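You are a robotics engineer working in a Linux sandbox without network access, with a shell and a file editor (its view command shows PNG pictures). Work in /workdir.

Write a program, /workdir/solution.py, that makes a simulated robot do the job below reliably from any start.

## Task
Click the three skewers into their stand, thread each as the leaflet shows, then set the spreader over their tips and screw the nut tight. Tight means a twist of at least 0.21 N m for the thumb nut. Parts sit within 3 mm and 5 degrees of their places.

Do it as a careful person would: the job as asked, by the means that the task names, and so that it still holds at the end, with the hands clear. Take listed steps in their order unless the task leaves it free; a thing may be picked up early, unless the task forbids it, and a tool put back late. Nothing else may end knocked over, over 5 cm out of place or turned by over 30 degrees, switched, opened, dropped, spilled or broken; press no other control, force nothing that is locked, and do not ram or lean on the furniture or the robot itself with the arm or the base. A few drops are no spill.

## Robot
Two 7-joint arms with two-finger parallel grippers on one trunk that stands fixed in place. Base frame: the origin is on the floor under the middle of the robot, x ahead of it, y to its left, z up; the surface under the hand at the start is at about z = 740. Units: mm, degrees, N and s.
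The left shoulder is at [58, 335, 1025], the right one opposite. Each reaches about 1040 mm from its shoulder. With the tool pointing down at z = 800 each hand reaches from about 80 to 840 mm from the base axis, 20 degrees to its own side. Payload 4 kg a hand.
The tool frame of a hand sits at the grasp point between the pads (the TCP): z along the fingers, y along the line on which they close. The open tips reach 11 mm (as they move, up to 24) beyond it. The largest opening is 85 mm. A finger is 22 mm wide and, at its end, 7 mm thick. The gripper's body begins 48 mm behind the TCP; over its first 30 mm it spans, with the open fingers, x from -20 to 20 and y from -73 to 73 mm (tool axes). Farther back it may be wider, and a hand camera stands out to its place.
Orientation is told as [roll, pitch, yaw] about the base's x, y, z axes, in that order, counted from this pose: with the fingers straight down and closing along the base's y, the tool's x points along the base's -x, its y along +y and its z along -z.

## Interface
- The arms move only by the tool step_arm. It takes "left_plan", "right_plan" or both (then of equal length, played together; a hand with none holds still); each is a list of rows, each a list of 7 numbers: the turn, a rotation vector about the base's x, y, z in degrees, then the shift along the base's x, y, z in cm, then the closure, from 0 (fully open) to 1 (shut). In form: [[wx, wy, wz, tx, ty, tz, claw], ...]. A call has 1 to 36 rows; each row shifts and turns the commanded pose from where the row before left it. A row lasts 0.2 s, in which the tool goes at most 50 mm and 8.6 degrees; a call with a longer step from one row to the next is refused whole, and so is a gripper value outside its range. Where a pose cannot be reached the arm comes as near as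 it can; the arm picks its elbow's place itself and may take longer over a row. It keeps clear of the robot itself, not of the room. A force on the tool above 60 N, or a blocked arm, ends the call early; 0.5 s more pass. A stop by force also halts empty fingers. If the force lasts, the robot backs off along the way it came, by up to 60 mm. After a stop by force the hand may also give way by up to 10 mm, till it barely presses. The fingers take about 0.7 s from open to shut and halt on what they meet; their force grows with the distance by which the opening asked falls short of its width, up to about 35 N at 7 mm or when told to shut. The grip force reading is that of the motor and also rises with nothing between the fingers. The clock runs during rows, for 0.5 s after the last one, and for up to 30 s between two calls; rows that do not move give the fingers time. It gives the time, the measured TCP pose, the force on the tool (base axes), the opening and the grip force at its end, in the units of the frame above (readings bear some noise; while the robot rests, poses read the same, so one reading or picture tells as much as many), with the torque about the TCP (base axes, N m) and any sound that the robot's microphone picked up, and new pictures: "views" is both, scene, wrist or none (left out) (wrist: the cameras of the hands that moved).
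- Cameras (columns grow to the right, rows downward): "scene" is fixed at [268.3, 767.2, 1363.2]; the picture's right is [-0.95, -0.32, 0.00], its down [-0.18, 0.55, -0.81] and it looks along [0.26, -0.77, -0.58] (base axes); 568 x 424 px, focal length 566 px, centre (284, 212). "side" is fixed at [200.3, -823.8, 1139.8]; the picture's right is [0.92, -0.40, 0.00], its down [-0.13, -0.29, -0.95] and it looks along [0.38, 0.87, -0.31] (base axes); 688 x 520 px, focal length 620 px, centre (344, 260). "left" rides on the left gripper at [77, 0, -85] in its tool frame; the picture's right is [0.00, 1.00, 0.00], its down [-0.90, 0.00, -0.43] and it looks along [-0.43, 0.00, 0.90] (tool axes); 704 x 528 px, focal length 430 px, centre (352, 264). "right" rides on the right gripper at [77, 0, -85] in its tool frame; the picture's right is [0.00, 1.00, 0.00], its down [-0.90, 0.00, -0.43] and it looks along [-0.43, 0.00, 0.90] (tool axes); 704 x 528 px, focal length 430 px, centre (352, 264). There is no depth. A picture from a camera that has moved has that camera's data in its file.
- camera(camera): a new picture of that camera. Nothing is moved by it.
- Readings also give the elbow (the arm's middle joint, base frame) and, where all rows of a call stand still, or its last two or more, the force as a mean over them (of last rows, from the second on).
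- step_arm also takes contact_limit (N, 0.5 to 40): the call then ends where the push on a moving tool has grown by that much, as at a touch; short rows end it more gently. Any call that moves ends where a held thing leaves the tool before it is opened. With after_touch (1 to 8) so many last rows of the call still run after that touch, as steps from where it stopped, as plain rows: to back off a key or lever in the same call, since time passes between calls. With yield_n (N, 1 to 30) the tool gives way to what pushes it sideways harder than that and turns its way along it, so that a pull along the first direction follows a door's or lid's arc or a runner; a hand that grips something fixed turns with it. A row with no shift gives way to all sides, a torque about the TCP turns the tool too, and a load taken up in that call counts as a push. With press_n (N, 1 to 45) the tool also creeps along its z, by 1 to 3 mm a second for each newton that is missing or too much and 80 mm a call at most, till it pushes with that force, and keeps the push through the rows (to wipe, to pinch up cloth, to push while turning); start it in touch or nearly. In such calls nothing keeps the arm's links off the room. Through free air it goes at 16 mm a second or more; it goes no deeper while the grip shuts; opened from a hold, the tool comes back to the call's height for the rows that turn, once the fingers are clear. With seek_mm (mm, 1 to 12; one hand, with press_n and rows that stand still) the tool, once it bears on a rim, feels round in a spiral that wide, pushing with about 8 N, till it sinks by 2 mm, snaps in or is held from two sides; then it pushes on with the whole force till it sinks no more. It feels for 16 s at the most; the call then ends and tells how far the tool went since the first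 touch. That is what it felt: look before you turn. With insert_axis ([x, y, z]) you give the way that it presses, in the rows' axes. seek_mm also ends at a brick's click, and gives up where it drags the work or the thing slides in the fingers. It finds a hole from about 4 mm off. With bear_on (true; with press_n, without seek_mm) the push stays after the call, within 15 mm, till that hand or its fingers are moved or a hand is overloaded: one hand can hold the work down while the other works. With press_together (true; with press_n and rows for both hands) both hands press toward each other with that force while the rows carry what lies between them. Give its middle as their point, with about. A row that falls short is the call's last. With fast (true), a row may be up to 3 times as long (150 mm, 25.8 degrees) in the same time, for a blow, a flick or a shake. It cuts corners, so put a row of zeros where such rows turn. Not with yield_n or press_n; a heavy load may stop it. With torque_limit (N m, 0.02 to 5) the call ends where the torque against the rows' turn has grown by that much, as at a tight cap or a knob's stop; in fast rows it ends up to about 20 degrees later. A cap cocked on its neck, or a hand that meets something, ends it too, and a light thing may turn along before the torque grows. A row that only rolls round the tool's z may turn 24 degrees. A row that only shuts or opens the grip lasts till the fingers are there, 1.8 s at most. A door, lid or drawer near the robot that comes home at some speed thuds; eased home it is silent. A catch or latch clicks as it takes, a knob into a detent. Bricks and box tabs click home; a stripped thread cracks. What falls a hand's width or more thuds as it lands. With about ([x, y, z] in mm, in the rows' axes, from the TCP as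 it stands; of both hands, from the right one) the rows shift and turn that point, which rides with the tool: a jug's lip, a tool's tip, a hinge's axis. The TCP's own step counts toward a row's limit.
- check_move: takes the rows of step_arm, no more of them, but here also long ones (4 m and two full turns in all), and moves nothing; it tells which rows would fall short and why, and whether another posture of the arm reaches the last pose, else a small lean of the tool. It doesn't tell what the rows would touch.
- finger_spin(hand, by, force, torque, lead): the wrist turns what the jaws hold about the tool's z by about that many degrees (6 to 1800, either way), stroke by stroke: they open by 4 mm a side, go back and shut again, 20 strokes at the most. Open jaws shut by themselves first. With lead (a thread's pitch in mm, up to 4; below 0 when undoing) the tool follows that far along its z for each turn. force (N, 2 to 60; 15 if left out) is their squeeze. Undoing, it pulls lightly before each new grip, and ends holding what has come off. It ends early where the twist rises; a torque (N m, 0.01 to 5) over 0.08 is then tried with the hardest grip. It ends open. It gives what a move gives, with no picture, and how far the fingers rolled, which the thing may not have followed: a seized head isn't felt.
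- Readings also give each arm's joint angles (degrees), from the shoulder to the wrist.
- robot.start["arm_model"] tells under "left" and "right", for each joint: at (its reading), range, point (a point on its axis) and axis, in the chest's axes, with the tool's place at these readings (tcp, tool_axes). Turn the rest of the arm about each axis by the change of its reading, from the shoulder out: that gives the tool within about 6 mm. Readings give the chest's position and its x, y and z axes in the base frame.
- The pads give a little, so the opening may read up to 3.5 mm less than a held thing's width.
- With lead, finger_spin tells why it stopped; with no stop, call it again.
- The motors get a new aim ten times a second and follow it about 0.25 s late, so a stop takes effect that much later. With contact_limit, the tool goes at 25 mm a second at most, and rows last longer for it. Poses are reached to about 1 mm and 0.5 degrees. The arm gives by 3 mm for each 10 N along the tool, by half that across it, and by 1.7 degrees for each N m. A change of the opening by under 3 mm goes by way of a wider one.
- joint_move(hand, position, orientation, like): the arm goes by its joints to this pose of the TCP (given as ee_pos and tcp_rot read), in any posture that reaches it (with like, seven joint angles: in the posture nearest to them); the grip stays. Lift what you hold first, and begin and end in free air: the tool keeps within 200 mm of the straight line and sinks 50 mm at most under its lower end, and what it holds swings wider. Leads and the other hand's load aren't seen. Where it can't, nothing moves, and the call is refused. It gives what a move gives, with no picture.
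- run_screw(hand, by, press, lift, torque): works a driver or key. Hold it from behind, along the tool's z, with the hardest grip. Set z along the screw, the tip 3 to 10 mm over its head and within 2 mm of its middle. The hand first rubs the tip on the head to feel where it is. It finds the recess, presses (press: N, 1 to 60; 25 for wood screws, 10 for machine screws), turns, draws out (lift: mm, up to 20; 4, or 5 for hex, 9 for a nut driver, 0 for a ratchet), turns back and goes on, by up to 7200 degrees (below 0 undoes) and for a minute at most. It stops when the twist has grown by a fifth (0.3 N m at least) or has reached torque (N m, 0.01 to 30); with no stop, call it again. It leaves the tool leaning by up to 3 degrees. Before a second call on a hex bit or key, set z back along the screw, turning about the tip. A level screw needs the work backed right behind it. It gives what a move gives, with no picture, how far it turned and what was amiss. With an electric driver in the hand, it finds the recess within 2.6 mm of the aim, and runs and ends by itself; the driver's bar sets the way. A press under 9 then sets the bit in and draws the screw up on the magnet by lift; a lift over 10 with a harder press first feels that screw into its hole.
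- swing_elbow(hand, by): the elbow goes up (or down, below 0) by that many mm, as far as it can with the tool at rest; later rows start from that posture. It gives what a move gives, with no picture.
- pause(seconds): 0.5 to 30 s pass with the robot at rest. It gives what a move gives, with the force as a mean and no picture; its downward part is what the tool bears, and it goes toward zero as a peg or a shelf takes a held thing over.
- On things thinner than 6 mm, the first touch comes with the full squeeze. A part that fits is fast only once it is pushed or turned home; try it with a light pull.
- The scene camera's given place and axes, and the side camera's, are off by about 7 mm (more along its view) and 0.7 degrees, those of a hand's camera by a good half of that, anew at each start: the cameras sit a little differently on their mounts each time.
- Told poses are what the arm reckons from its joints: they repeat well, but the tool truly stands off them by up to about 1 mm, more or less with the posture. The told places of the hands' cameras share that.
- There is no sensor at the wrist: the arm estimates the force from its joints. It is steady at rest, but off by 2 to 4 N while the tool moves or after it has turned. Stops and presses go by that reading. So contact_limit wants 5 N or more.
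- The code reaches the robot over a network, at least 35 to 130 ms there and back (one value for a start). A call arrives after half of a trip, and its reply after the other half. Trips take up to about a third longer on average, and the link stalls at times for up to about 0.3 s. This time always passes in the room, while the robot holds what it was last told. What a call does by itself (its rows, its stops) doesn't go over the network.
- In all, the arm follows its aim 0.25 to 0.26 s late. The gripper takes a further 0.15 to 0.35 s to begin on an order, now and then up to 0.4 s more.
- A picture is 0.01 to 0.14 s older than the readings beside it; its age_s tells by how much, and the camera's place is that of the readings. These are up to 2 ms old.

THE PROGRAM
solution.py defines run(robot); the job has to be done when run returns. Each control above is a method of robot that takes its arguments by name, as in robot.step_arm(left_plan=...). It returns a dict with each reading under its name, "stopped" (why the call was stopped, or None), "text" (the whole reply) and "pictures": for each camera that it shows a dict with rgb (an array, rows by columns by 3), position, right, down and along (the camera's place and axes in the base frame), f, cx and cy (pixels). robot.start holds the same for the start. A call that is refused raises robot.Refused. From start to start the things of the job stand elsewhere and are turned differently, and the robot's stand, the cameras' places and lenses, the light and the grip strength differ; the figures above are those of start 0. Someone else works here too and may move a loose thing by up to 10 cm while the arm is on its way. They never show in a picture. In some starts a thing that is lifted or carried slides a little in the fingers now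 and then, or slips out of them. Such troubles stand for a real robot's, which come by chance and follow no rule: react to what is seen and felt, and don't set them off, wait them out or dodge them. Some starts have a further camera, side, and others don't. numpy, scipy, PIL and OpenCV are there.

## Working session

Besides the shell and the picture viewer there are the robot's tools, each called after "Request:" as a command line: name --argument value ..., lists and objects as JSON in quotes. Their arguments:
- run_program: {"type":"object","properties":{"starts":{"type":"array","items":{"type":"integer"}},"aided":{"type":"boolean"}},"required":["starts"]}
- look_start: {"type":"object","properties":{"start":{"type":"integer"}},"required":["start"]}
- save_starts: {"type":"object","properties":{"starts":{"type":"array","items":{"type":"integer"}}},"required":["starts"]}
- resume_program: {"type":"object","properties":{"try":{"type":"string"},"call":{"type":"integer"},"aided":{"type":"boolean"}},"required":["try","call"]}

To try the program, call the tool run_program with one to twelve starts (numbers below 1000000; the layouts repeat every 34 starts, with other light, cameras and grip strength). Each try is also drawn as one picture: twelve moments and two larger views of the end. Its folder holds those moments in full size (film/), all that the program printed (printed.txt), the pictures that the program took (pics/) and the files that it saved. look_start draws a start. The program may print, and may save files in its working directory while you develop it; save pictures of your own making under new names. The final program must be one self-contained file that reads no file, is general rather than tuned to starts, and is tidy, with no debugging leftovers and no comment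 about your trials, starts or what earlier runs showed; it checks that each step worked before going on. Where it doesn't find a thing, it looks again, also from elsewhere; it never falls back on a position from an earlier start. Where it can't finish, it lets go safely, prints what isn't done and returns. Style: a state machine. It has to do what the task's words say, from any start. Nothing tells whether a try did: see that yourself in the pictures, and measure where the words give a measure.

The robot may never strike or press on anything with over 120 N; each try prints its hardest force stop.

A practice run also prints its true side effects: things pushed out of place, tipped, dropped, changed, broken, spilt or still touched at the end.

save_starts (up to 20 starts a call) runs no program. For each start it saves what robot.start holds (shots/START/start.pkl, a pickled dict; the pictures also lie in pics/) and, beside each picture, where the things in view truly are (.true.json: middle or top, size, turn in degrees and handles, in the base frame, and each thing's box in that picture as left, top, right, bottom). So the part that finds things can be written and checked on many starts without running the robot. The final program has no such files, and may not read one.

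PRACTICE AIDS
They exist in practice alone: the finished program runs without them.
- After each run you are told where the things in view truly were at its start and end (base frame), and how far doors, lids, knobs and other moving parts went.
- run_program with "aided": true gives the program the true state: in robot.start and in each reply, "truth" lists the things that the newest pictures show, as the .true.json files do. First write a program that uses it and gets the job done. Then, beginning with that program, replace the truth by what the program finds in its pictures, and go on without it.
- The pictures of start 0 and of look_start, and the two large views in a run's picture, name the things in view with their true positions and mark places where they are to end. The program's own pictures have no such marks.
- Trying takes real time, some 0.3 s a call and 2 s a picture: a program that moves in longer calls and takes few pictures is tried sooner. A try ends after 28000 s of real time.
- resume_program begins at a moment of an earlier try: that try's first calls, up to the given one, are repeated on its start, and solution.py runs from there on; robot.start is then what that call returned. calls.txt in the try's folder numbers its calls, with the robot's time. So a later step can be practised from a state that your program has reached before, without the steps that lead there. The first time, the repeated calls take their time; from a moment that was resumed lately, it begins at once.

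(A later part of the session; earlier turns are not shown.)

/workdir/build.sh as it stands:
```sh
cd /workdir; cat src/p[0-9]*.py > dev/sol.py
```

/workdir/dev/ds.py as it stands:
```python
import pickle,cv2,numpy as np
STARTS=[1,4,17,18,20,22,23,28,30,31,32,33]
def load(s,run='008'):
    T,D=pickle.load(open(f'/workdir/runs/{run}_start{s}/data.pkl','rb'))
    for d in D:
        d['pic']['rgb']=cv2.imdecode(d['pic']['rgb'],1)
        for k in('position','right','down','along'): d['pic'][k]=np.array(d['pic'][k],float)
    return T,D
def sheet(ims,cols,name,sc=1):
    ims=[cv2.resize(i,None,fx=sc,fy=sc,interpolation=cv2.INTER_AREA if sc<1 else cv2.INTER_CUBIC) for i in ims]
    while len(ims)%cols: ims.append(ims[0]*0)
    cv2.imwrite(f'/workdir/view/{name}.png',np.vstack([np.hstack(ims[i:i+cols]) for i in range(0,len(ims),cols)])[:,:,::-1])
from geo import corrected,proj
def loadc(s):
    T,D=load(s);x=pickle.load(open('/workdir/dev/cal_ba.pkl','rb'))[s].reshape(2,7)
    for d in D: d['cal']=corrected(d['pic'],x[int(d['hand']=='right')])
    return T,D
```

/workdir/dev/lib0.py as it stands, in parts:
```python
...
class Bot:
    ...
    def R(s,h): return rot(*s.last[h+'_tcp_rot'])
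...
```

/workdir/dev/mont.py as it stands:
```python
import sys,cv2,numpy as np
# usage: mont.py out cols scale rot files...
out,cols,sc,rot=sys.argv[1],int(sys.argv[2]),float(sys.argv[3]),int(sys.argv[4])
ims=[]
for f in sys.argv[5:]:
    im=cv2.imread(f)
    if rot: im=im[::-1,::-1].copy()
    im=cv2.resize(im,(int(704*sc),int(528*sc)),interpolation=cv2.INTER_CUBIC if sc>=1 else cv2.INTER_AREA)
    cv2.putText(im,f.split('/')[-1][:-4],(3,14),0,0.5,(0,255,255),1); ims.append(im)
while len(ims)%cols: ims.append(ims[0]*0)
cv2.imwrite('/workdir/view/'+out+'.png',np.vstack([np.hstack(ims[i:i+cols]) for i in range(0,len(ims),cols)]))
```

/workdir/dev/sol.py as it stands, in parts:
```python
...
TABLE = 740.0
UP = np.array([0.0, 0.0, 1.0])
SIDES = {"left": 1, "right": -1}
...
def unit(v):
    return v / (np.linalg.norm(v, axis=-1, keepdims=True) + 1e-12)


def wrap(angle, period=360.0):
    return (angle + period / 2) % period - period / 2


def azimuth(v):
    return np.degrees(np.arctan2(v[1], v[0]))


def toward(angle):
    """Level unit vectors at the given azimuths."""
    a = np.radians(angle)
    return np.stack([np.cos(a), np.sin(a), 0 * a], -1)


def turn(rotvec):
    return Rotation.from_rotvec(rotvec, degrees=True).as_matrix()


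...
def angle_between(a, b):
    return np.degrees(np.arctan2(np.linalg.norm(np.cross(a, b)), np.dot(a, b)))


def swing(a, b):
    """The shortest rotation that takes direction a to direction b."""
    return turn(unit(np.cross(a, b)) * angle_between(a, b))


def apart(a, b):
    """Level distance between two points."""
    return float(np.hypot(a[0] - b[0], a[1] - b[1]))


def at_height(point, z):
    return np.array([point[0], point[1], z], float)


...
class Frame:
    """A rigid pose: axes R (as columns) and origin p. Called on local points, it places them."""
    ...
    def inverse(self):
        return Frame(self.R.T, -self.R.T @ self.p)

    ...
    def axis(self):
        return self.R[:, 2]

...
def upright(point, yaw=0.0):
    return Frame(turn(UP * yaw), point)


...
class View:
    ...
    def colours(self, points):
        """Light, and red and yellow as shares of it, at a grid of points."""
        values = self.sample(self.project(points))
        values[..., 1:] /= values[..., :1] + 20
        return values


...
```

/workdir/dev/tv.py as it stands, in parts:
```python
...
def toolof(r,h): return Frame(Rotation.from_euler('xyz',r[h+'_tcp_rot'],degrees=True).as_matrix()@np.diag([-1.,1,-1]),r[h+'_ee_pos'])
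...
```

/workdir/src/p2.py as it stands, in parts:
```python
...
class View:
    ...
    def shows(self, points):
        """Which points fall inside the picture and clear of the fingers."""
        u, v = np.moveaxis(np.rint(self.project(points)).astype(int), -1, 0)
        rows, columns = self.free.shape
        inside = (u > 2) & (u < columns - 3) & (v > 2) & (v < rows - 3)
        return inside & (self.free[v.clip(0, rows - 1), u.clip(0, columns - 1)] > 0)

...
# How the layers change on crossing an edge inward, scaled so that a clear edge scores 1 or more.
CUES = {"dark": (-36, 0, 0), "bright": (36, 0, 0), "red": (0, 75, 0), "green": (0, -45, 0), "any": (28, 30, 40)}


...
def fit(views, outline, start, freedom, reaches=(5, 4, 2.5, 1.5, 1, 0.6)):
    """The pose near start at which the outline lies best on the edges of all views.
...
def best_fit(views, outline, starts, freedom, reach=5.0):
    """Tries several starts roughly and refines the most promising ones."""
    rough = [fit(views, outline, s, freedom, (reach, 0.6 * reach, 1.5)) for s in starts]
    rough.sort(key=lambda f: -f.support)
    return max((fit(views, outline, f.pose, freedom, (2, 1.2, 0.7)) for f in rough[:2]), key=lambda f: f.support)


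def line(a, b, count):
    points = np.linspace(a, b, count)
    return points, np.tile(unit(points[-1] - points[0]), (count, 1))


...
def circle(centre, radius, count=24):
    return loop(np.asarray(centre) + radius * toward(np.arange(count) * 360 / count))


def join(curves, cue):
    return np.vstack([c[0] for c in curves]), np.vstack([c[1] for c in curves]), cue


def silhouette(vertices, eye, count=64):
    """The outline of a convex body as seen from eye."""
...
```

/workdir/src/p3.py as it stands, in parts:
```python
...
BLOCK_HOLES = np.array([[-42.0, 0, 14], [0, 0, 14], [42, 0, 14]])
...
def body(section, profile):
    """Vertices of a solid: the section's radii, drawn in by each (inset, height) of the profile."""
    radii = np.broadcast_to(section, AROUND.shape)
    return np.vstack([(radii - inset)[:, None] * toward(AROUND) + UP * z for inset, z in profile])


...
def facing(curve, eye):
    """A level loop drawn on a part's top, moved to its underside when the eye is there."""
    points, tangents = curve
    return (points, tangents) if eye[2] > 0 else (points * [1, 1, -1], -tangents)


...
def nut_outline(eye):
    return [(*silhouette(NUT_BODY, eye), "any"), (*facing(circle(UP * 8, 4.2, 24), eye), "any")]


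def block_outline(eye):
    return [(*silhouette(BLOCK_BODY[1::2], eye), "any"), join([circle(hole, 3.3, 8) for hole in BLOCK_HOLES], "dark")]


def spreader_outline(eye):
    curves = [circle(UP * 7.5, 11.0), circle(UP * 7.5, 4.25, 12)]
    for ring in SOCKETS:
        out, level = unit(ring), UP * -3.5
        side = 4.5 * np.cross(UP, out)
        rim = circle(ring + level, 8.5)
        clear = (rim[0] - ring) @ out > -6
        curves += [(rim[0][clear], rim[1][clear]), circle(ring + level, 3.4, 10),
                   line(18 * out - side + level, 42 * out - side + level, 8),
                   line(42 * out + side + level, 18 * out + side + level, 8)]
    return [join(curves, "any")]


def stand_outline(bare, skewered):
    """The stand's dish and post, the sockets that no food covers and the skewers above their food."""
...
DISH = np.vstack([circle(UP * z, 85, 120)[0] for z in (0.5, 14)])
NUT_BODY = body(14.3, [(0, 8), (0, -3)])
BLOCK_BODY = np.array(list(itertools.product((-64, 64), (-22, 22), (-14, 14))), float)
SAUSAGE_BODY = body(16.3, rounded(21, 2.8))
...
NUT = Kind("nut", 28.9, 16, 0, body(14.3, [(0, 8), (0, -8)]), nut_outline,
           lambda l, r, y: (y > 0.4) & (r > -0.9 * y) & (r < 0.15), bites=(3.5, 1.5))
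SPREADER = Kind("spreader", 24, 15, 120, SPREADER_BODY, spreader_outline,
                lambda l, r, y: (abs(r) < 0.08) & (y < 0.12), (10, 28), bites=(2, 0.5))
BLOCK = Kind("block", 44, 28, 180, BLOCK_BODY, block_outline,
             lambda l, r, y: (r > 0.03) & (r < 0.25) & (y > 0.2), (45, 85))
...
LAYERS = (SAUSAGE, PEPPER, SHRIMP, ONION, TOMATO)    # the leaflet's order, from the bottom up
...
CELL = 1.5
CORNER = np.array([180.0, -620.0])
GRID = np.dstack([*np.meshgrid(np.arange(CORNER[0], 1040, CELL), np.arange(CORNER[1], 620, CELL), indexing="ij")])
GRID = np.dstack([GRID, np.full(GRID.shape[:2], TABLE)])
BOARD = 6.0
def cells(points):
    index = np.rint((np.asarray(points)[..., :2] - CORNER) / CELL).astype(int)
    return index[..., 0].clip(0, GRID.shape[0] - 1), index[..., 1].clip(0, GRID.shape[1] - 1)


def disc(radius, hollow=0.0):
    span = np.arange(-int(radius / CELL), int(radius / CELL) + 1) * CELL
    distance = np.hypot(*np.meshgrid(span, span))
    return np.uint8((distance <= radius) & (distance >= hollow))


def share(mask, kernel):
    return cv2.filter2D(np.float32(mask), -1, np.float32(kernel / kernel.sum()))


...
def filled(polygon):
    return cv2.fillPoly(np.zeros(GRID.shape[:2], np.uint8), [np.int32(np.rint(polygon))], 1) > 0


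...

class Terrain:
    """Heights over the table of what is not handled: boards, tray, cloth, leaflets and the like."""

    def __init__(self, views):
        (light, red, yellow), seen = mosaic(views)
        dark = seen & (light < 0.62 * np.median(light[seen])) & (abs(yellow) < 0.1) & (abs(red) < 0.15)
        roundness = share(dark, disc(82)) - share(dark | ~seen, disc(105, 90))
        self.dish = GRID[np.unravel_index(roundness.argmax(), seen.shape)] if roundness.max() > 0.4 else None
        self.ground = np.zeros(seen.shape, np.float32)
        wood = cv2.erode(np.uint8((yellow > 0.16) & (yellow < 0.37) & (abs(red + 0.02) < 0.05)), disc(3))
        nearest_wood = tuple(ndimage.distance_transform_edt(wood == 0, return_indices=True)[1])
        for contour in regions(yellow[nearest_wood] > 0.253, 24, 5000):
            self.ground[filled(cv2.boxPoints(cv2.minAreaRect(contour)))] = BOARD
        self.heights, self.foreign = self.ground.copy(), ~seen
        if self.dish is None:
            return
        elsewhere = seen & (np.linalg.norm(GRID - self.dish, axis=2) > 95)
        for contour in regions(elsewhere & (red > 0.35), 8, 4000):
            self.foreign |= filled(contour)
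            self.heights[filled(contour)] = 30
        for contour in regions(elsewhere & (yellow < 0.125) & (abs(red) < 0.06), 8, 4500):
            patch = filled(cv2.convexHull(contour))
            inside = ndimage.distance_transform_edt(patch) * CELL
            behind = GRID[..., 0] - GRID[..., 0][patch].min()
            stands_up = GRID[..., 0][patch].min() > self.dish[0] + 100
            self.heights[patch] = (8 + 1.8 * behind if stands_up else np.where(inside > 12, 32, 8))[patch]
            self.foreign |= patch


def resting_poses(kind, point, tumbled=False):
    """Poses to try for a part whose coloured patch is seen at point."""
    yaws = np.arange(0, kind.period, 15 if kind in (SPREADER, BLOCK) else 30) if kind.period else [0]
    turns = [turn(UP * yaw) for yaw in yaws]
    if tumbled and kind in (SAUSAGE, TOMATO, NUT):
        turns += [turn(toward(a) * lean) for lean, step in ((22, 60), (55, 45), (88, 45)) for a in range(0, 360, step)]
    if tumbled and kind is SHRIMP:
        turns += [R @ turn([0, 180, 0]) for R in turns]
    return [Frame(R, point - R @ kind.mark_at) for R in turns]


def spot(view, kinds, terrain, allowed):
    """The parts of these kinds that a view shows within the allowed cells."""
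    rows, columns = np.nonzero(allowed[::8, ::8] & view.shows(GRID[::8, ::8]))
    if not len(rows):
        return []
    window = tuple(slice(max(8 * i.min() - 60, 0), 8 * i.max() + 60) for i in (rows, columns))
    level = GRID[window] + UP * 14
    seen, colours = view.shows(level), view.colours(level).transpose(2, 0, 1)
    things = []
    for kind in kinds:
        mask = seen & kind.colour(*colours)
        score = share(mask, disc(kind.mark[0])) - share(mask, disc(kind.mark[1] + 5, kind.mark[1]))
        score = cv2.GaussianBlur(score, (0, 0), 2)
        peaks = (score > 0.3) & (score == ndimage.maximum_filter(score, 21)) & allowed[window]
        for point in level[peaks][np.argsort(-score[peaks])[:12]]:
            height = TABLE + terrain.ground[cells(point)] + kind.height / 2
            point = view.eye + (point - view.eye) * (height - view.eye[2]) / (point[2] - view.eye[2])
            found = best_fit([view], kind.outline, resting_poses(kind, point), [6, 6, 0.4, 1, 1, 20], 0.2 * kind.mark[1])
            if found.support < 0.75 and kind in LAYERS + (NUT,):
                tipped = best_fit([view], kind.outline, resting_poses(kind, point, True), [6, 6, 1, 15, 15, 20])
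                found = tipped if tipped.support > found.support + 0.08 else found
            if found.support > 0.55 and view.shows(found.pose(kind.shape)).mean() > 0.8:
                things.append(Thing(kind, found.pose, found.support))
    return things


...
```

```bash
cd /workdir && python - <<'E'
s=open('src/p3.py').read()
s=s.replace('''    return [(*silhouette(NUT_BODY, eye), "any"), (*facing(circle(UP * 8, 4.2, 24), eye), "any")]''','''    return [join([facing(circle(UP * 8, 13.6, 40), eye), facing(circle(UP * 8, 4.1), eye)], "any")]''')
s=s.replace("NUT_BODY = body(14.3, [(0, 8), (0, -3)])\n","").replace("(-64, 64), (-22, 22)","(-62, 62), (-24, 24)").replace("circle(hole, 3.3, 8)","circle(hole, 3.2, 8)")
s=s.replace("circle(UP * 7.5, 4.25, 12)","circle(UP * 7.5, 4.15, 12)").replace("side = 4.5 *","side = 4.3 *").replace("circle(ring + level, 3.4, 10)","circle(ring + level, 3.3, 10)").replace("UP * -3.5","UP * -3.7")
i=s.index("        wood = cv2.erode");j=s.index("        self.heights, self.foreign")
s=s[:i]+'''        for corners in find_boards(views, red, yellow):
            self.ground[filled((corners[:, 1::-1] - CORNER[::-1]) / CELL)] = BOARD
'''+s[j:]
s=s.replace('''class Terrain:''','''def find_boards(views, red, yellow):
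    """Corners of the cutting boards, whose wood is yellower than the table's."""
    corners = np.array([[150, 57, 0], [-150, 57, 0], [-150, -57, 0], [150, -57, 0]], float)
    edges = [join([line(a, b, 30) for a, b in zip(corners, np.roll(corners, -1, 0))], "yellow")]
    wood = (yellow > 0.15) & (yellow < 0.37) & (abs(red + 0.04) < 0.07)
    evidence = np.float32(wood * ((yellow - np.median(yellow[wood]) - 0.03) / 0.02).clip(-1, 1))[::2, ::2]
    span = np.arange(-60, 61) * 2 * CELL
    offsets = np.dstack([*np.meshgrid(span, span, indexing="ij"), np.zeros((121, 121))])
    scores = []
    for yaw in range(0, 180, 3):
        beyond = (abs(offsets @ turn(UP * yaw)) - corners[0])[..., :2].max(2)
        scores.append(share(evidence, beyond < 0) - 0.5 * share(evidence, (beyond > 0) & (beyond < 12)))
    scores, boards = np.array(scores), []
    while scores.max() > 0.6 and len(boards) < 2:
        k, i, j = np.unravel_index(scores.argmax(), scores.shape)
        start = upright(GRID[2 * i, 2 * j] + UP * BOARD, 3 * k)
        boards.append(fit(views, lambda eye: edges, start, [4, 4, 0.01, 0.01, 0.01, 2]).pose(corners))
        scores[:, (abs(start.inverse()(GRID[::2, ::2])) - 1.8 * corners[0])[..., :2].max(2) < 0] = 0
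    return boards


class Terrain:''')
s+='''

def find_stand(views, dish):
    """The bare stand's pose, from the rough place of its dish."""
    views = [v for v in views if v.shows(DISH + dish).mean() > 0.5]
    starts = [upright(dish, yaw) for yaw in range(-60, 60, 8)]
    return best_fit(views, stand_outline(range(3), {}), starts, [8, 8, 0.3, 0.05, 0.05, 10], 7) if views else None


def measure(views, thing, terrain):
    """A loose part's exact pose from close views, the last of which counts most; None if it is not there."""
    kind, pose = thing.kind, thing.pose
    starts = [pose] + [Frame(turn(toward(a) * 16) @ swing(pose.axis, UP) @ pose.R, pose.p) for a in range(0, 360, 90)]
    if pose.lean > 35 or thing.support < 0.75:
        starts += resting_poses(kind, pose(kind.mark_at), tumbled=True)
    pose = best_fit(views, kind.outline, starts, [5, 5, 4, 12, 12, 15], 4).pose
    if pose.lean < 7:
        near = terrain.ground[cells(circle(pose.p, 5, 8)[0])]
        ground = near[abs(pose.p[2] - kind.height / 2 - TABLE - near).argmin()]
        level = TABLE + ground + kind.height / 2
        level = level if abs(level - pose.p[2]) < 3.5 else pose.p[2]
        pose = Frame(swing(pose.axis, UP * np.sign(pose.axis[2])) @ pose.R, at_height(pose.p, level))
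    found = fit(views[-1:], kind.outline, pose, [3, 3, 0.01, 0.01, 0.01, 10], (3, 2, 1, 0.6))
    return found if found.support > 0.45 else None
'''
open('src/p3.py','w').write(s)
s=open('src/p2.py').read()
s=s.replace('''"green": (0, -45, 0), "any"''','''"green": (0, -45, 0),
        "yellow": (-15, 0, 70), "any"''')
open('src/p2.py','w').write(s)
E
sh build.sh; cd dev; python t7.py | cut -c1-200; cat > t10.py <<'E'
from tv import *
import collections
K={k.name:k for k in LAYERS+(NUT,SPREADER,BLOCK)};R=collections.defaultdict(list)
for s in STARTS:
    T,D,cams=views(s);ter,F=pickle.load(open(f'cache/sv{s}.pkl','rb'))
    f=find_stand([d['view'] for d in D if d['tag']=='survey'],ter.dish)
    o=[]
    for d in D:
        if d['tag']=='stand': g=fit([d['view']],stand_outline(range(3),{}),f.pose,[5,5,1,.02,.02,3]);o.append(np.r_[g.pose.p-at_height(T[0]['centre'],740),g.pose.yaw,g.support].round(1))
    print(s,'stand',f.pose.p[:2]-T[0]['centre'][:2],'%.1f %.2f'%(f.pose.yaw,f.support),*o)
    for a,b in zip(D,D[1:]):
        if a['tag'][0]=='high':
            t=a['tag'][1];k,p=min(F,key=lambda f:apart(f[1].p,t['centre']));k=K[k]
            V=[a['view'],b['view']]
            starts = [p] + [Frame(turn(toward(a) * 16) @ swing(p.axis, UP) @ p.R, p.p) for a in range(0, 360, 90)]
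            f=best_fit(V, k.outline, starts, [5, 5, 4, 12, 12, 15], 4)
            if t['tilt']: print('    ',k.name,t['tilt'],'%.1f'%f.pose.lean,f.pose.p-t['centre'],'%.2f'%f.support)
            else: R[k.name].append([f.pose.lean,f.pose.p[2]-np.mean(t['foot_top_z']),f.support])
for k,v in R.items(): print(k,len(v),np.percentile(v,[0,50,90,100],axis=0).T.round(2).tolist())
E
python t10.py
```

```text
1 8.3s [-2.5 -2.5] [] spreader[755 214 753] 0.97 nut[715 -88 753] 0.97
      [array([300. , 115.5,  90. ]), array([300., 114.,  90.])]
4 7.2s [-4.  -1.5] [] nut[ 605 -120  753] 0.99 spreader[753 264 753] 0.98
      [array([300., 114.,  90.]), array([300., 114.,  90.])]
17 7.8s [-3.5 -1. ] [('low', 'shrimp', 0.7)] spreader[703 215 753] 0.98 nut[ 631 -223  747] 0.98 block[740  62 753] 0.92
      [array([300., 114.,  90.]), array([300., 114.,  90.])]
18 8.0s [-3.5 -1. ] [('low', 'shrimp', 0.71)] nut[ 556 -162  753] 0.98 spreader[705 213 753] 0.97 block[735  59 753] 0.92
      [array([300., 114.,  90.]), array([300., 114.,  90.])]
20 7.3s [-2.  -0.5] [] nut[ 433 -167  747] 0.99 spreader[706 165 753] 0.96 block[741 -12 753] 0.90
      [array([300., 114.,  90.]), array([300. , 115.5,  90. ])]
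22 10.6s [-2.5 -2.5] [] nut[608 -78 753] 0.98 spreader[431  70 747] 0.97 block[779  34 753] 0.93
      [array([300., 114.,  90.]), array([115.5, 301.5,   0.6])]
23 8.3s [-1.  1.] [] nut[ 711 -300  748] 0.96 spreader[756 164 747] 0.94 block[767  -4 753] 0.92
      [array([300., 114.,  90.])]
28 8.7s [-3.5  0.5] [] nut[ 672 -139  753] 0.98 spreader[707 166 753] 0.97 block[714 -19 753] 0.95
      [array([115.5, 301.5,   0.9]), array([115.5, 301.5,   0.6])]
30 7.7s [-2.5 -0.5] [] nut[ 704 -299  748] 0.98 spreader[754 164 753] 0.97 block[774  -7 753] 0.92
      [array([300., 114.,  90.]), array([301.5, 114. ,  90. ])]
31 8.0s [-2.5 -1. ] [] nut[ 713 -237  748] 0.99 spreader[736 232 753] 0.90 block[785  26 753] 0.60
      [array([300., 114.,  90.]), array([300. , 115.5,  90. ])]
32 8.1s [-4.5 -2.5] [('low', 'shrimp', 0.72)] nut[ 677 -248  747] 0.97 spreader[692 269 747] 0.95 block[721 116 753] 0.94
      [array([300., 114.,  90.])]
33 8.1s [-2.  -0.5] [] nut[ 761 -217  753] 0.98 spreader[705 164 753] 0.97 block[731  -1 753] 0.94
      [array([300., 114.,  90.]), array([300. , 115.5,  90. ])]
1 stand [-0.86 -0.87] -0.1 0.67 [-0.7 -0.3  0.1 -0.1  0.9] [-0.8 -0.5 -0.3  0.1  0.9] [-0.8 -1.2 -0.6 -0.1  0.9] [-0.4 -0.6 -0.5  0.   0.9]
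     sausage 23 21.9 [-0.57  0.22 -0.31] 0.89
4 stand [-2.05 -0.34] -0.1 0.72 [-1.6  0.2 -0.7  0.   0.8] [-1.5 -0.2 -1.3  0.1  0.9] [-1.4 -0.9 -0.3 -0.1  0.9] [-1.  -0.3 -0.9 -0.1  0.9]
     pepper 17 12.5 [-1.46 -0.8  -2.14] 0.88
     sausage 15 13.9 [-1.84 -0.55 -2.37] 0.88
17 stand [-1.54  0.14] -1.0 0.68 [-0.8  0.6 -0.6 -1.2  0.9] [-0.8  0.5 -1.1 -1.1  0.9] [ 0.5  0.3  0.7 -1.2  0.9] [-0.3  0.8 -0.5 -1.3  0.9]
     pepper 14 13.6 [-1.79  0.67  0.11] 0.89
18 stand [-0.53 -1.73] -0.1 0.74 [-0.2 -1.   0.1 -0.1  0.9] [-0.5 -1.3 -0.3  0.   0.9] [-0.2 -0.7 -0.2 -0.1  0.9] [-0.6  0.4 -0.4 -0.1  0.9]
     tomato 122 58.3 [-0.26 -0.15  0.89] 0.96
20 stand [-0.31 -0.07] -0.0 0.68 [-0.5  0.2 -0.9  0.1  0.9] [-0.3 -0.4 -1.1 -0.   0.9] [-0.5 -0.1 -0.6  0.1  0.9] [-0.1  0.4 -0.8 -0.   0.9]
     onion 16 15.9 [ 0.03 -0.06  0.48] 0.96
22 stand [-0.92  0.04] -0.1 0.74 [-0.8  0.5 -1.1  0.1  0.9] [-1.5 -0.8 -0.8  0.   0.9] [-0.9 -0.6 -0.8  0.1  0.9] [-0.7 -0.  -1.2 -0.1  0.9]
23 stand [-0.91 -0.38] -0.1 0.63 [-0.8  0.5 -1.1 -0.   0.9] [-0.3  0.3 -0.5 -0.   1. ] [ 0.5 -0.4  0.1 -0.3  0.9] [ 0.8  0.4 -0.2 -0.2  0.9]
     onion 11 10.4 [ 0.68 -0.04  0.92] 0.96
28 stand [-1.75  0.47] -30.8 0.60 [ -1.1   0.1  -0.3 -30.9   0.9] [ -0.5  -0.4  -0.8 -30.8   0.9] [ -1.3   0.6  -0.  -30.9   0.9] [ -1.6   1.2  -1.1 -30.8   0.9]
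30 stand [-1.37 -0.32] 0.0 0.62 [-1.2  0.3 -0.6  0.1  0.8] [-1.4  0.1 -1.2  0.1  0.9] [-1.7  0.1 -0.6  0.   0.9] [-1.4 -0.5 -1.4 -0.1  0.9]
     sausage 22 21.7 [-1.14  0.17 -1.07] 0.89
31 stand [-0.29  0.2 ] 0.1 0.63 [-0.4  0.8 -1.1 -0.   0.9] [ 0.7  0.8 -0.8  0.2  0.9] [-1.6 -0.2 -0.3  0.1  0.9] [-1.7  0.5 -1.2 -0.   0.9]
     sausage 18 18.0 [-0.59  0.99 -1.96] 0.89
     shrimp 14 12.8 [-1.33  2.73 -2.89] 0.84
32 stand [-1.59  0.26] 0.0 0.71 [-1.   0.7 -0.1  0.   0.9] [-1.3 -0.1 -1.   0.1  0.9] [-0.7  0.3 -0.6 -0.3  0.8] [-0.3  0.4 -0.8 -0.1  0.9]
     sausage 20 20.3 [-1.73 -0.34 -1.08] 0.88
     tomato 90 89.0 [-0.76  0.22  0.1 ] 0.93
33 stand [-0.34 -0.14] -0.3 0.65 [-0.9  0.1 -0.6 -0.1  0.9] [-0.1 -0.4 -1.2  0.1  0.9] [ 0.2 -0.6 -0.5 -0.   0.9] [-0.  -0.  -0.8 -0.   0.9]
     tomato 90 88.0 [ 0.08 -0.19  0.31] 0.92
pepper 13 [[0.64, 4.6, 13.64, 14.47], [-1.2, 0.36, 1.49, 2.47], [0.9, 0.95, 0.96, 0.97]]
shrimp 35 [[1.1, 3.78, 5.09, 8.68], [-4.85, -2.38, -0.4, 1.5], [0.7, 0.82, 0.86, 0.87]]
onion 14 [[1.55, 3.06, 4.5, 11.17], [-2.0, -0.95, 0.79, 3.71], [0.5, 0.95, 0.98, 0.98]]
tomato 12 [[0.22, 0.85, 1.6, 2.1], [-3.21, -0.16, 0.13, 3.01], [0.51, 0.9, 0.94, 0.95]]
sausage 9 [[0.67, 1.36, 1.9, 2.15], [-2.42, -1.68, -0.63, -0.51], [0.92, 0.94, 0.95, 0.95]]
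```

```bash
cd /workdir; sed -i 's/while scores.max() > 0.6 and/while scores.max() > 0.4 and/' src/p3.py; sh build.sh; cd dev; python -c "
from tv import *
ims=[]
for s in (1,4,31):
    T,D,cams=views(s);S=np.array(T[0]['centre'])
    for d in D[6:8]:
        v=d['view'];level=GRID+UP*14;c=v.colours(level).transpose(2,0,1);m=v.shows(level)&BLOCK.colour(*c)
        sc=share(m,disc(45))-share(m,disc(90,85));i,j=cells(S+[137,-20,0]);w=np.s_[i-80:i+80,j-80:j+80]
        k=np.unravel_index(sc[w].argmax(),(160,160));p=level[w][k]
        f=best_fit([v], BLOCK.outline, resting_poses(BLOCK, p), [6, 6, 0.4, 1, 1, 20], 17);g=best_fit([v], BLOCK.outline, resting_poses(BLOCK, p), [6, 6, 0.4, 1, 1, 20], 9)
        print(s,sc[w].max(),p,f.pose.p,f.support,g.pose.p,g.support)
        ims.append(np.uint8(np.dstack([m*255,(sc*400).clip(0,255),c[0].clip(0,255)]))[w])
sheet(ims,6,'a',1.5)
"
```

```text
1 0.5464847 [775.5  29.5 754. ] [774.63  28.97 753.9 ] 0.5809622991083434 [774.68  29.13 753.91] 0.5763552629432825
1 0.68415457 [778.5  25.  754. ] [774.56  20.47 753.97] 0.538716853122554 [774.66  20.85 753.99] 0.5167470611486967
4 0.54023397 [772.5  67.  754. ] [774.44  76.21 753.99] 0.6260830037221262 [774.63  70.3  753.97] 0.6658496729409171
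4 0.685927 [777.  79. 754.] [774.29  78.47 753.92] 0.465939428898974 [774.47  75.71 753.93] 0.45708934759238173
31 0.5318209 [787.5  25.  754. ] [785.23  26.5  753.9 ] 0.5991834614032796 [785.29  26.72 753.92] 0.6030647555924594
31 0.6940801 [789.  28. 754.] [786.38  19.27 754.02] 0.5086542353266791 [786.42  19.24 754.01] 0.5024665174216892
```

View /workdir/view/a.png

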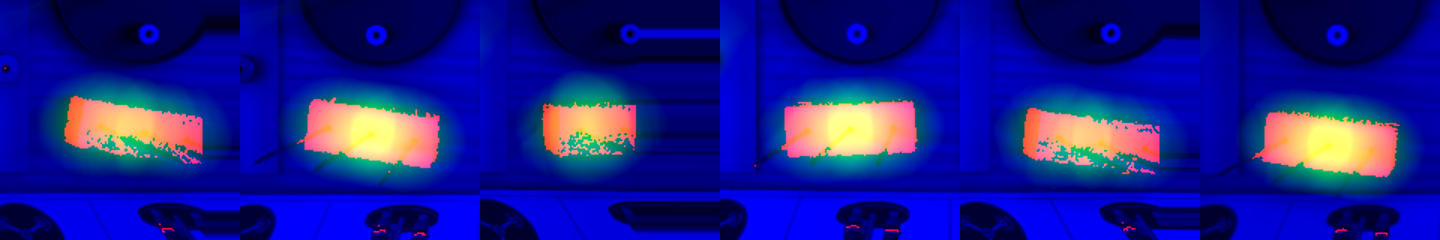

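```bash
cd /workdir && python - <<'E'
s=open('src/p3.py').read()
s=s.replace('''    return [(*silhouette(BLOCK_BODY[1::2], eye), "any"), join([circle(hole, 3.2, 8) for hole in BLOCK_HOLES], "dark")]''','''    return [(*silhouette(BLOCK_BODY, eye, 40), "any"), (*silhouette(BLOCK_BODY[1::2], eye, 40), "any"),
            join([circle(hole, 3.2, 10) for hole in BLOCK_HOLES], "dark")]''')
s=s.replace('''    return [Frame(R, point - R @ kind.mark_at) for R in turns]''','''    slack = (-9, 0, 9) if kind is BLOCK else (0,)
    return [Frame(R, point - R @ kind.mark_at + s * R[:, 0]) for R in turns for s in slack]''').replace("[6, 6, 0.4, 1, 1, 20], 0.2 * kind.mark[1])","[6, 6, 0.4, 1, 1, 20], 8 if kind is BLOCK else 5)")
open('src/p3.py','w').write(s)
E
sh build.sh; cd dev; python t7.py 1 4 31 23 32 | cut -c1-200; cat > t11.py <<'E'
from tv import *
X=[]
for s in STARTS[:8]:
    T,D=load(s)
    for d in D[2:]:
        h=d['hand'];r=d['read'];t=toolof(r,h);sh=np.array([58,SIDES[h]*335,1025.]);w=t.p-309*t.axis;e=np.array(r[h+'_elbow']);u=unit(w-sh)
        up=unit(UP-u*u[2]);out=np.cross(up,u)*SIDES[h];sw=np.degrees(np.arctan2((e-sh)@out,(e-sh)@up));hd=wrap(azimuth(t.R[:,1])+90)
        X.append([np.linalg.norm(w-sh),azimuth(w-sh)*SIDES[h],wrap(hd-azimuth(w-sh)),angle_between(t.axis,-UP),sw,np.linalg.norm(e-sh),np.linalg.norm(e-w),angle_between(w-e,t.axis),*r[h+'_joint angles'],SIDES[h]])
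X=np.array(X);np.set_printoptions(precision=0);print(X[X[:,0].argsort()][::11]);print(X.min(0));print(X.max(0))
r=pickle.load(open('../shots/0/start.pkl','rb'));print([j['range'] for j in r['arm_model']['left']['joints']] if 'joints' in r['arm_model']['left'] else r['arm_model']['left'])
E
python t11.py
```

```text
1 7.3s [-2.5 -2.5] [] spreader[755 214 753] 0.97 nut[715 -88 753] 0.97 block[778  44 753] 0.94
      [array([300. , 115.5,  90. ]), array([300., 114.,  90.])]
4 7.7s [-4.  -1.5] [] nut[ 605 -120  753] 0.99 spreader[753 264 753] 0.98 block[774  93 753] 0.87
      [array([300., 114.,  90.]), array([300., 114.,  90.])]
31 8.4s [-2.5 -1. ] [] nut[ 713 -237  748] 0.99 spreader[736 232 753] 0.90 block[789  41 753] 0.88
      [array([300., 114.,  90.]), array([300. , 115.5,  90. ])]
23 9.3s [-1.  1.] [] spreader[755 164 753] 0.97 nut[ 711 -300  748] 0.96 block[767  -4 753] 0.93
      [array([300., 114.,  90.]), array([300., 114.,  90.])]
32 8.6s [-4.5 -2.5] [('low', 'shrimp', 0.73)] nut[ 677 -248  748] 0.97 spreader[690 268 753] 0.97 block[721 116 753] 0.89
      [array([300., 114.,  90.]), array([301.7, 115.7,  86.8])]
[[255. -18.   0.  12.   2. 421. 314.   6.  15.  19.  -2. 143.   9.   6.  -8.   1.]
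 [359. -40.  -0.  12.  23. 423. 315.  28.  10.  34. -41. 124.  54.  27. -51.   1.]
 [366. -41.   1.  12.  20. 421. 315.  43. -14.  18. -66. 122.  29.  42. -29.   1.]
 [377. -51.  51.  25. -13. 419. 314.  58.  18. -18. -21. 120.  11.  58. -43.   1.]
 [397. -57.  56.  38. -14. 423. 315.  25.  85.  22.  37. 118.  41.  24. -87.   1.]
 [404. -47.  -0.  12.   7. 423. 315.  22.  39.  32. -10. 116.  15.  22. -14.  -1.]
 [418. -53. -52.  38.  -4. 423. 315.  31.  61.  22.  12. 114.  54.  30. -96.  -1.]
 [431. -26.   0.  12.  19. 422. 315.  30.   5.  37. -29. 110.  37.  29. -33.  -1.]
 [447. -20. -20.  25.   1. 421. 315.  49. -12.   2. -32. 106.  12.  49. -25.  -1.]
 [457. -27.  27.  25.   3. 421. 315.  51.   1.   4. -26. 104.  16.  51. -35.   1.]
 [472. -16.  -0.  12.  21. 421. 315.  48. -13.  28. -41. 101.  27.  47. -23.   1.]
 [491. -10.   0.  12.   5. 421. 315.  46.   3.  25. -10.  98.   6.  46.  -4.  -1.]
 [499. -29.  -9.  22.  21. 422. 314.  44.   2.  29. -39.  96.  35.  44. -36.  -1.]
 [517. -42.  -0.  12.  25. 422. 315.  53.  15.  34. -42.  92.  30.  53. -24.  -1.]
 [549. -10.   0.  12.   3. 423. 315.  38.   8.  45.  -2.  85.   2.  38.  -1.  -1.]
 [571. -11.  -0.  12.  17. 421. 315.  56.  -4.  38. -25.  79.  19.  55. -14.  -1.]
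 [579. -17.  17.  25.  12. 421. 315.  58.   3.  25. -23.  77.  22.  57. -30.   1.]
 [607.  -2.  -0.  12.  26. 421. 314.  62. -15.  45. -34.  69.  28.  62. -17.  -1.]
 [639. -11.   0.  12.  28. 422. 314.  67.  -4.  49. -34.  60.  29.  66. -16.  -1.]]
[ 255.  -57.  -57.   12.  -39.  419.  314.    6.  -39.  -29.  -66.   48.  -11.    6. -104.   -1.]
[673.  -0.  56.  38.  36. 424. 316.  67.  85.  65.  46. 143.  68.  66.   6.   1.]
{'at': [-27.43, 20.38, -66.37, 89.5, 18.79, 82.45, 139.84], 'range': [[-175.0, 175.0], [-126.0, 126.0], [-175.0, 175.0], [2.0, 145.0], [-175.0, 175.0], [-117.0, 117.0], [-175.0, 175.0]], 'point': [[60.0, 330.0, -128.4], [57.5, 334.8, 0.0], [119.6, 374.2, 197.2], [180.9, 403.1, 396.5], [335.3, 265.2, 371.1], [415.5, 197.4, 357.2], [415.4, 197.3, 189.8]], 'axis': [[0.0, 0.0, -1.0], [-0.4606, 0.8876, 0.0], [0.3091, 0.1604, 0.9374], [0.5777, 0.7513, -0.319], [0.7582, -0.6387, -0.1313], [0.6443, 0.7648, 0.0003], [0.0003, 0.0002, -1.0]], 'slides': [False, False, False, False, False, False, False], 'tcp': [415.5, 197.3, 47.7], 'tool_axes': [[-1.0, -0.0008, -0.0003], [-0.0008, 1.0, 0.0002], [0.0003, 0.0002, -1.0]]}
```

```bash
cd /workdir; for s in 34 68 102 136; do echo == $s; sed -n '/^nut/,$p' runs/007_start$s/log.txt | tail -n +7 | grep -v '^$' | cut -c1-330 | head -14 | grep -v "^\(left\|right\) "; done | cut -c1-260 | head -50; python - <<'E'
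import pickle,numpy as np
X=[]
for s in range(34):
    r=pickle.load(open(f'/workdir/shots/{s}/start.pkl','rb'));X.append(r['left_ee_pos']+r['right_ee_pos']+r['left_tcp_rot']+r['right_tcp_rot']+[r['left_joint angles'][6],r['right_joint angles'][6]])
print(np.min(X,0),np.max(X,0));print([k for k in r])
from dev.ds import load
E
cd dev; python -c "
from ds import *
T,D=load(1);print([(k,v) for k,v in D[3]['read'].items() if 'allow' in k])"
```

```text
== 34
200.8 r [582.4, 48.3, 918.3] F [4.1, 0.3, -0.6] op 28.9 {'stopped in row 7 (right hand)': "the force on the tool changed by as much as was asked; the commanded pose now lies on the row's line, as far along as the tool got"}
264.9 r [582.5, 48.5, 920.3] F [-0.7, 0.5, -1.3] op 43.5 {'fingers rolled': '880.0', 'strokes': '6'}
[-0.4, 0.2, 39.6] [-0.17, 0.29, -0.13] s rolled: 880.0
strokes: 6
337.6 r [582.7, 48.3, 917.4] F [0.1, 0.0, -0.3] op 42.9 {'fingers rolled': '890.0', 'strokes': '6'}
[0.7, 0.2, 49.8] [-0.09, 0.2, 0.0] s rolled: 890.0
strokes: 6
400.8 r [582.3, 48.2, 915.3] F [0.0, -0.3, 0.4] op 42.9 {'fingers rolled': '553.0', 'strokes': '6'}
[-0.7, -1.1, -160.6] [0.09, 0.16, 0.09] s rolled: 553.0
strokes: 6
stopped: the twist at the wrist rose to the torque asked for
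413.0 r [582.2, 48.2, 915.3] F [0.8, -0.6, 0.9] op 42.9 {'fingers rolled': '1.0', 'strokes': '2'}
[-0.5, -1.1, -163.7] [0.22, 0.28, 0.24] s rolled: 1.0
strokes: 2
== 68
209.9 r [580.7, 50.8, 918.7] F [1.2, 0.8, 0.9] op 28.9 {'stopped in row 9 (right hand)': "the force on the tool changed by as much as was asked; the commanded pose now lies on the row's line, as far along as the tool got"}
272.0 r [580.3, 51.2, 915.8] F [-1.5, -2.5, -0.1] op 44.0 {'fingers rolled': '870.0', 'strokes': '6'}
[-0.3, -0.5, 49.3] [0.77, -0.79, -0.22] s rolled: 870.0
strokes: 6
345.2 r [580.2, 50.8, 912.0] F [-0.8, -3.5, -0.4] op 44.0 {'fingers rolled': '900.0', 'strokes': '6'}
[-1.1, -0.4, 49.1] [0.78, -0.74, -0.25] s rolled: 900.0
strokes: 6
396.1 r [580.0, 50.8, 911.3] F [-0.9, -1.4, 1.2] op 44.0 {'fingers rolled': '399.0', 'strokes': '5'}
[0.6, 0.4, -122.2] [0.24, -0.34, -0.08] s rolled: 399.0
strokes: 5
stopped: the twist at the wrist rose to the torque asked for
445.5 r [580.2, 50.8, 910.5] F [0.2, 0.3, 0.1] op 44.0 {'fingers rolled': '480.0', 'strokes': '5'}
[-0.3, -0.1, 115.2] [0.16, -0.09, -0.11] s rolled: 480.0
strokes: 5
== 102
208.6 r [580.1, 50.6, 921.8] F [-3.6, 1.0, 0.1] op 28.8 {'stopped in row 7 (right hand)': "the force on the tool changed by as much as was asked; the commanded pose now lies on the row's line, as far along as the tool got"}
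271.1 r [580.8, 51.4, 919.1] F [-0.5, -1.2, 0.1] op 43.6 {'fingers rolled': '870.0', 'strokes': '6'}
[0.2, -0.4, 49.9] [0.22, 0.23, -0.2] s rolled: 870.0
strokes: 6
330.8 r [580.6, 51.9, 916.2] F [-1.6, -1.5, 1.2] op 42.8 {'fingers rolled': '720.0', 'strokes': '5'}
[-0.5, -0.3, 49.9] [0.28, 0.22, -0.23] s rolled: 720.0
strokes: 5
390.5 r [579.9, 51.2, 912.2] F [-1.4, 0.5, 1.4] op 42.8 {'fingers rolled': '720.0', 'strokes': '5'}
[-0.5, 0.4, 50.0] [-0.1, 0.22, -0.04] s rolled: 720.0
strokes: 5
411.9 r [580.1, 51.4, 912.5] F [-0.7, -0.6, 1.5] op 42.8 {'fingers rolled': '11.0', 'strokes': '2'}
[0.3, -0.2, -145.8] [0.06, -0.07, -0.04] s rolled: 11.0
strokes: 2
stopped: the twist at the wrist rose to the torque asked for
== 136
205.3 r [581.0, 50.1, 918.9] F [0.7, 2.2, 0.9] op 28.8 {'stopped in row 8 (right hand)': "the force on the tool changed by as much as was asked; the commanded pose now lies on the row's line, as far along as the tool got"}
267.8 r [581.2, 50.1, 916.3] F [-0.2, -0.1, 1.3] op 43.9 {'fingers rolled': '880.0', 'strokes': '6'}
[0.4, -0.2, 40.5] [0.02, -0.06, -0.18] s rolled: 880.0
strokes: 6
[ 4.154e+02  2.170e+01  9.815e+02  4.187e+02 -3.585e+02  9.832e+02
 -1.000e-01 -2.000e-01  0.000e+00 -1.000e-01 -2.000e-01 -1.000e-01
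  1.332e+02 -1.482e+02] [ 5.2960e+02  3.1450e+02  1.0866e+03  5.2880e+02 -1.0610e+02  1.0838e+03
  2.0000e-01  1.0000e-01  1.0000e-01  1.0000e-01  1.0000e-01  1.0000e-01
  1.6440e+02  1.5270e+02]
['stopped', 'text', 'time', 'left_ee_pos', 'left_tcp_rot', 'left_contact_force', 'left_ft_torque', 'left_opening', 'left_gripper_force', 'left_joint angles', 'left_elbow', 'right_ee_pos', 'right_tcp_rot', 'right_contact_force', 'right_ft_torque', 'right_opening', 'right_gripper_force', 'right_joint angles', 'right_elbow', 'chest position', 'chest axes', 'pictures', 'arm_model']
[("left joints allow a turn about the tool's z of", [240.0, -170.0]), ("right joints allow a turn about the tool's z of", [150.0, -290.0])]Traceback (most recent call last):
  File "<stdin>", line 6, in <module>
  File "/workdir/dev/ds.py", line 13, in <module>
    from geo import corrected,proj
ModuleNotFoundError: No module named 'geo'
```

```bash
cd /workdir; python dev/mont.py a 4 .5 0 $(for s in 34 68 102 136; do ls runs/007_start$s/pics/*right.png | tail -2; done)
```

```text
(no output)
```

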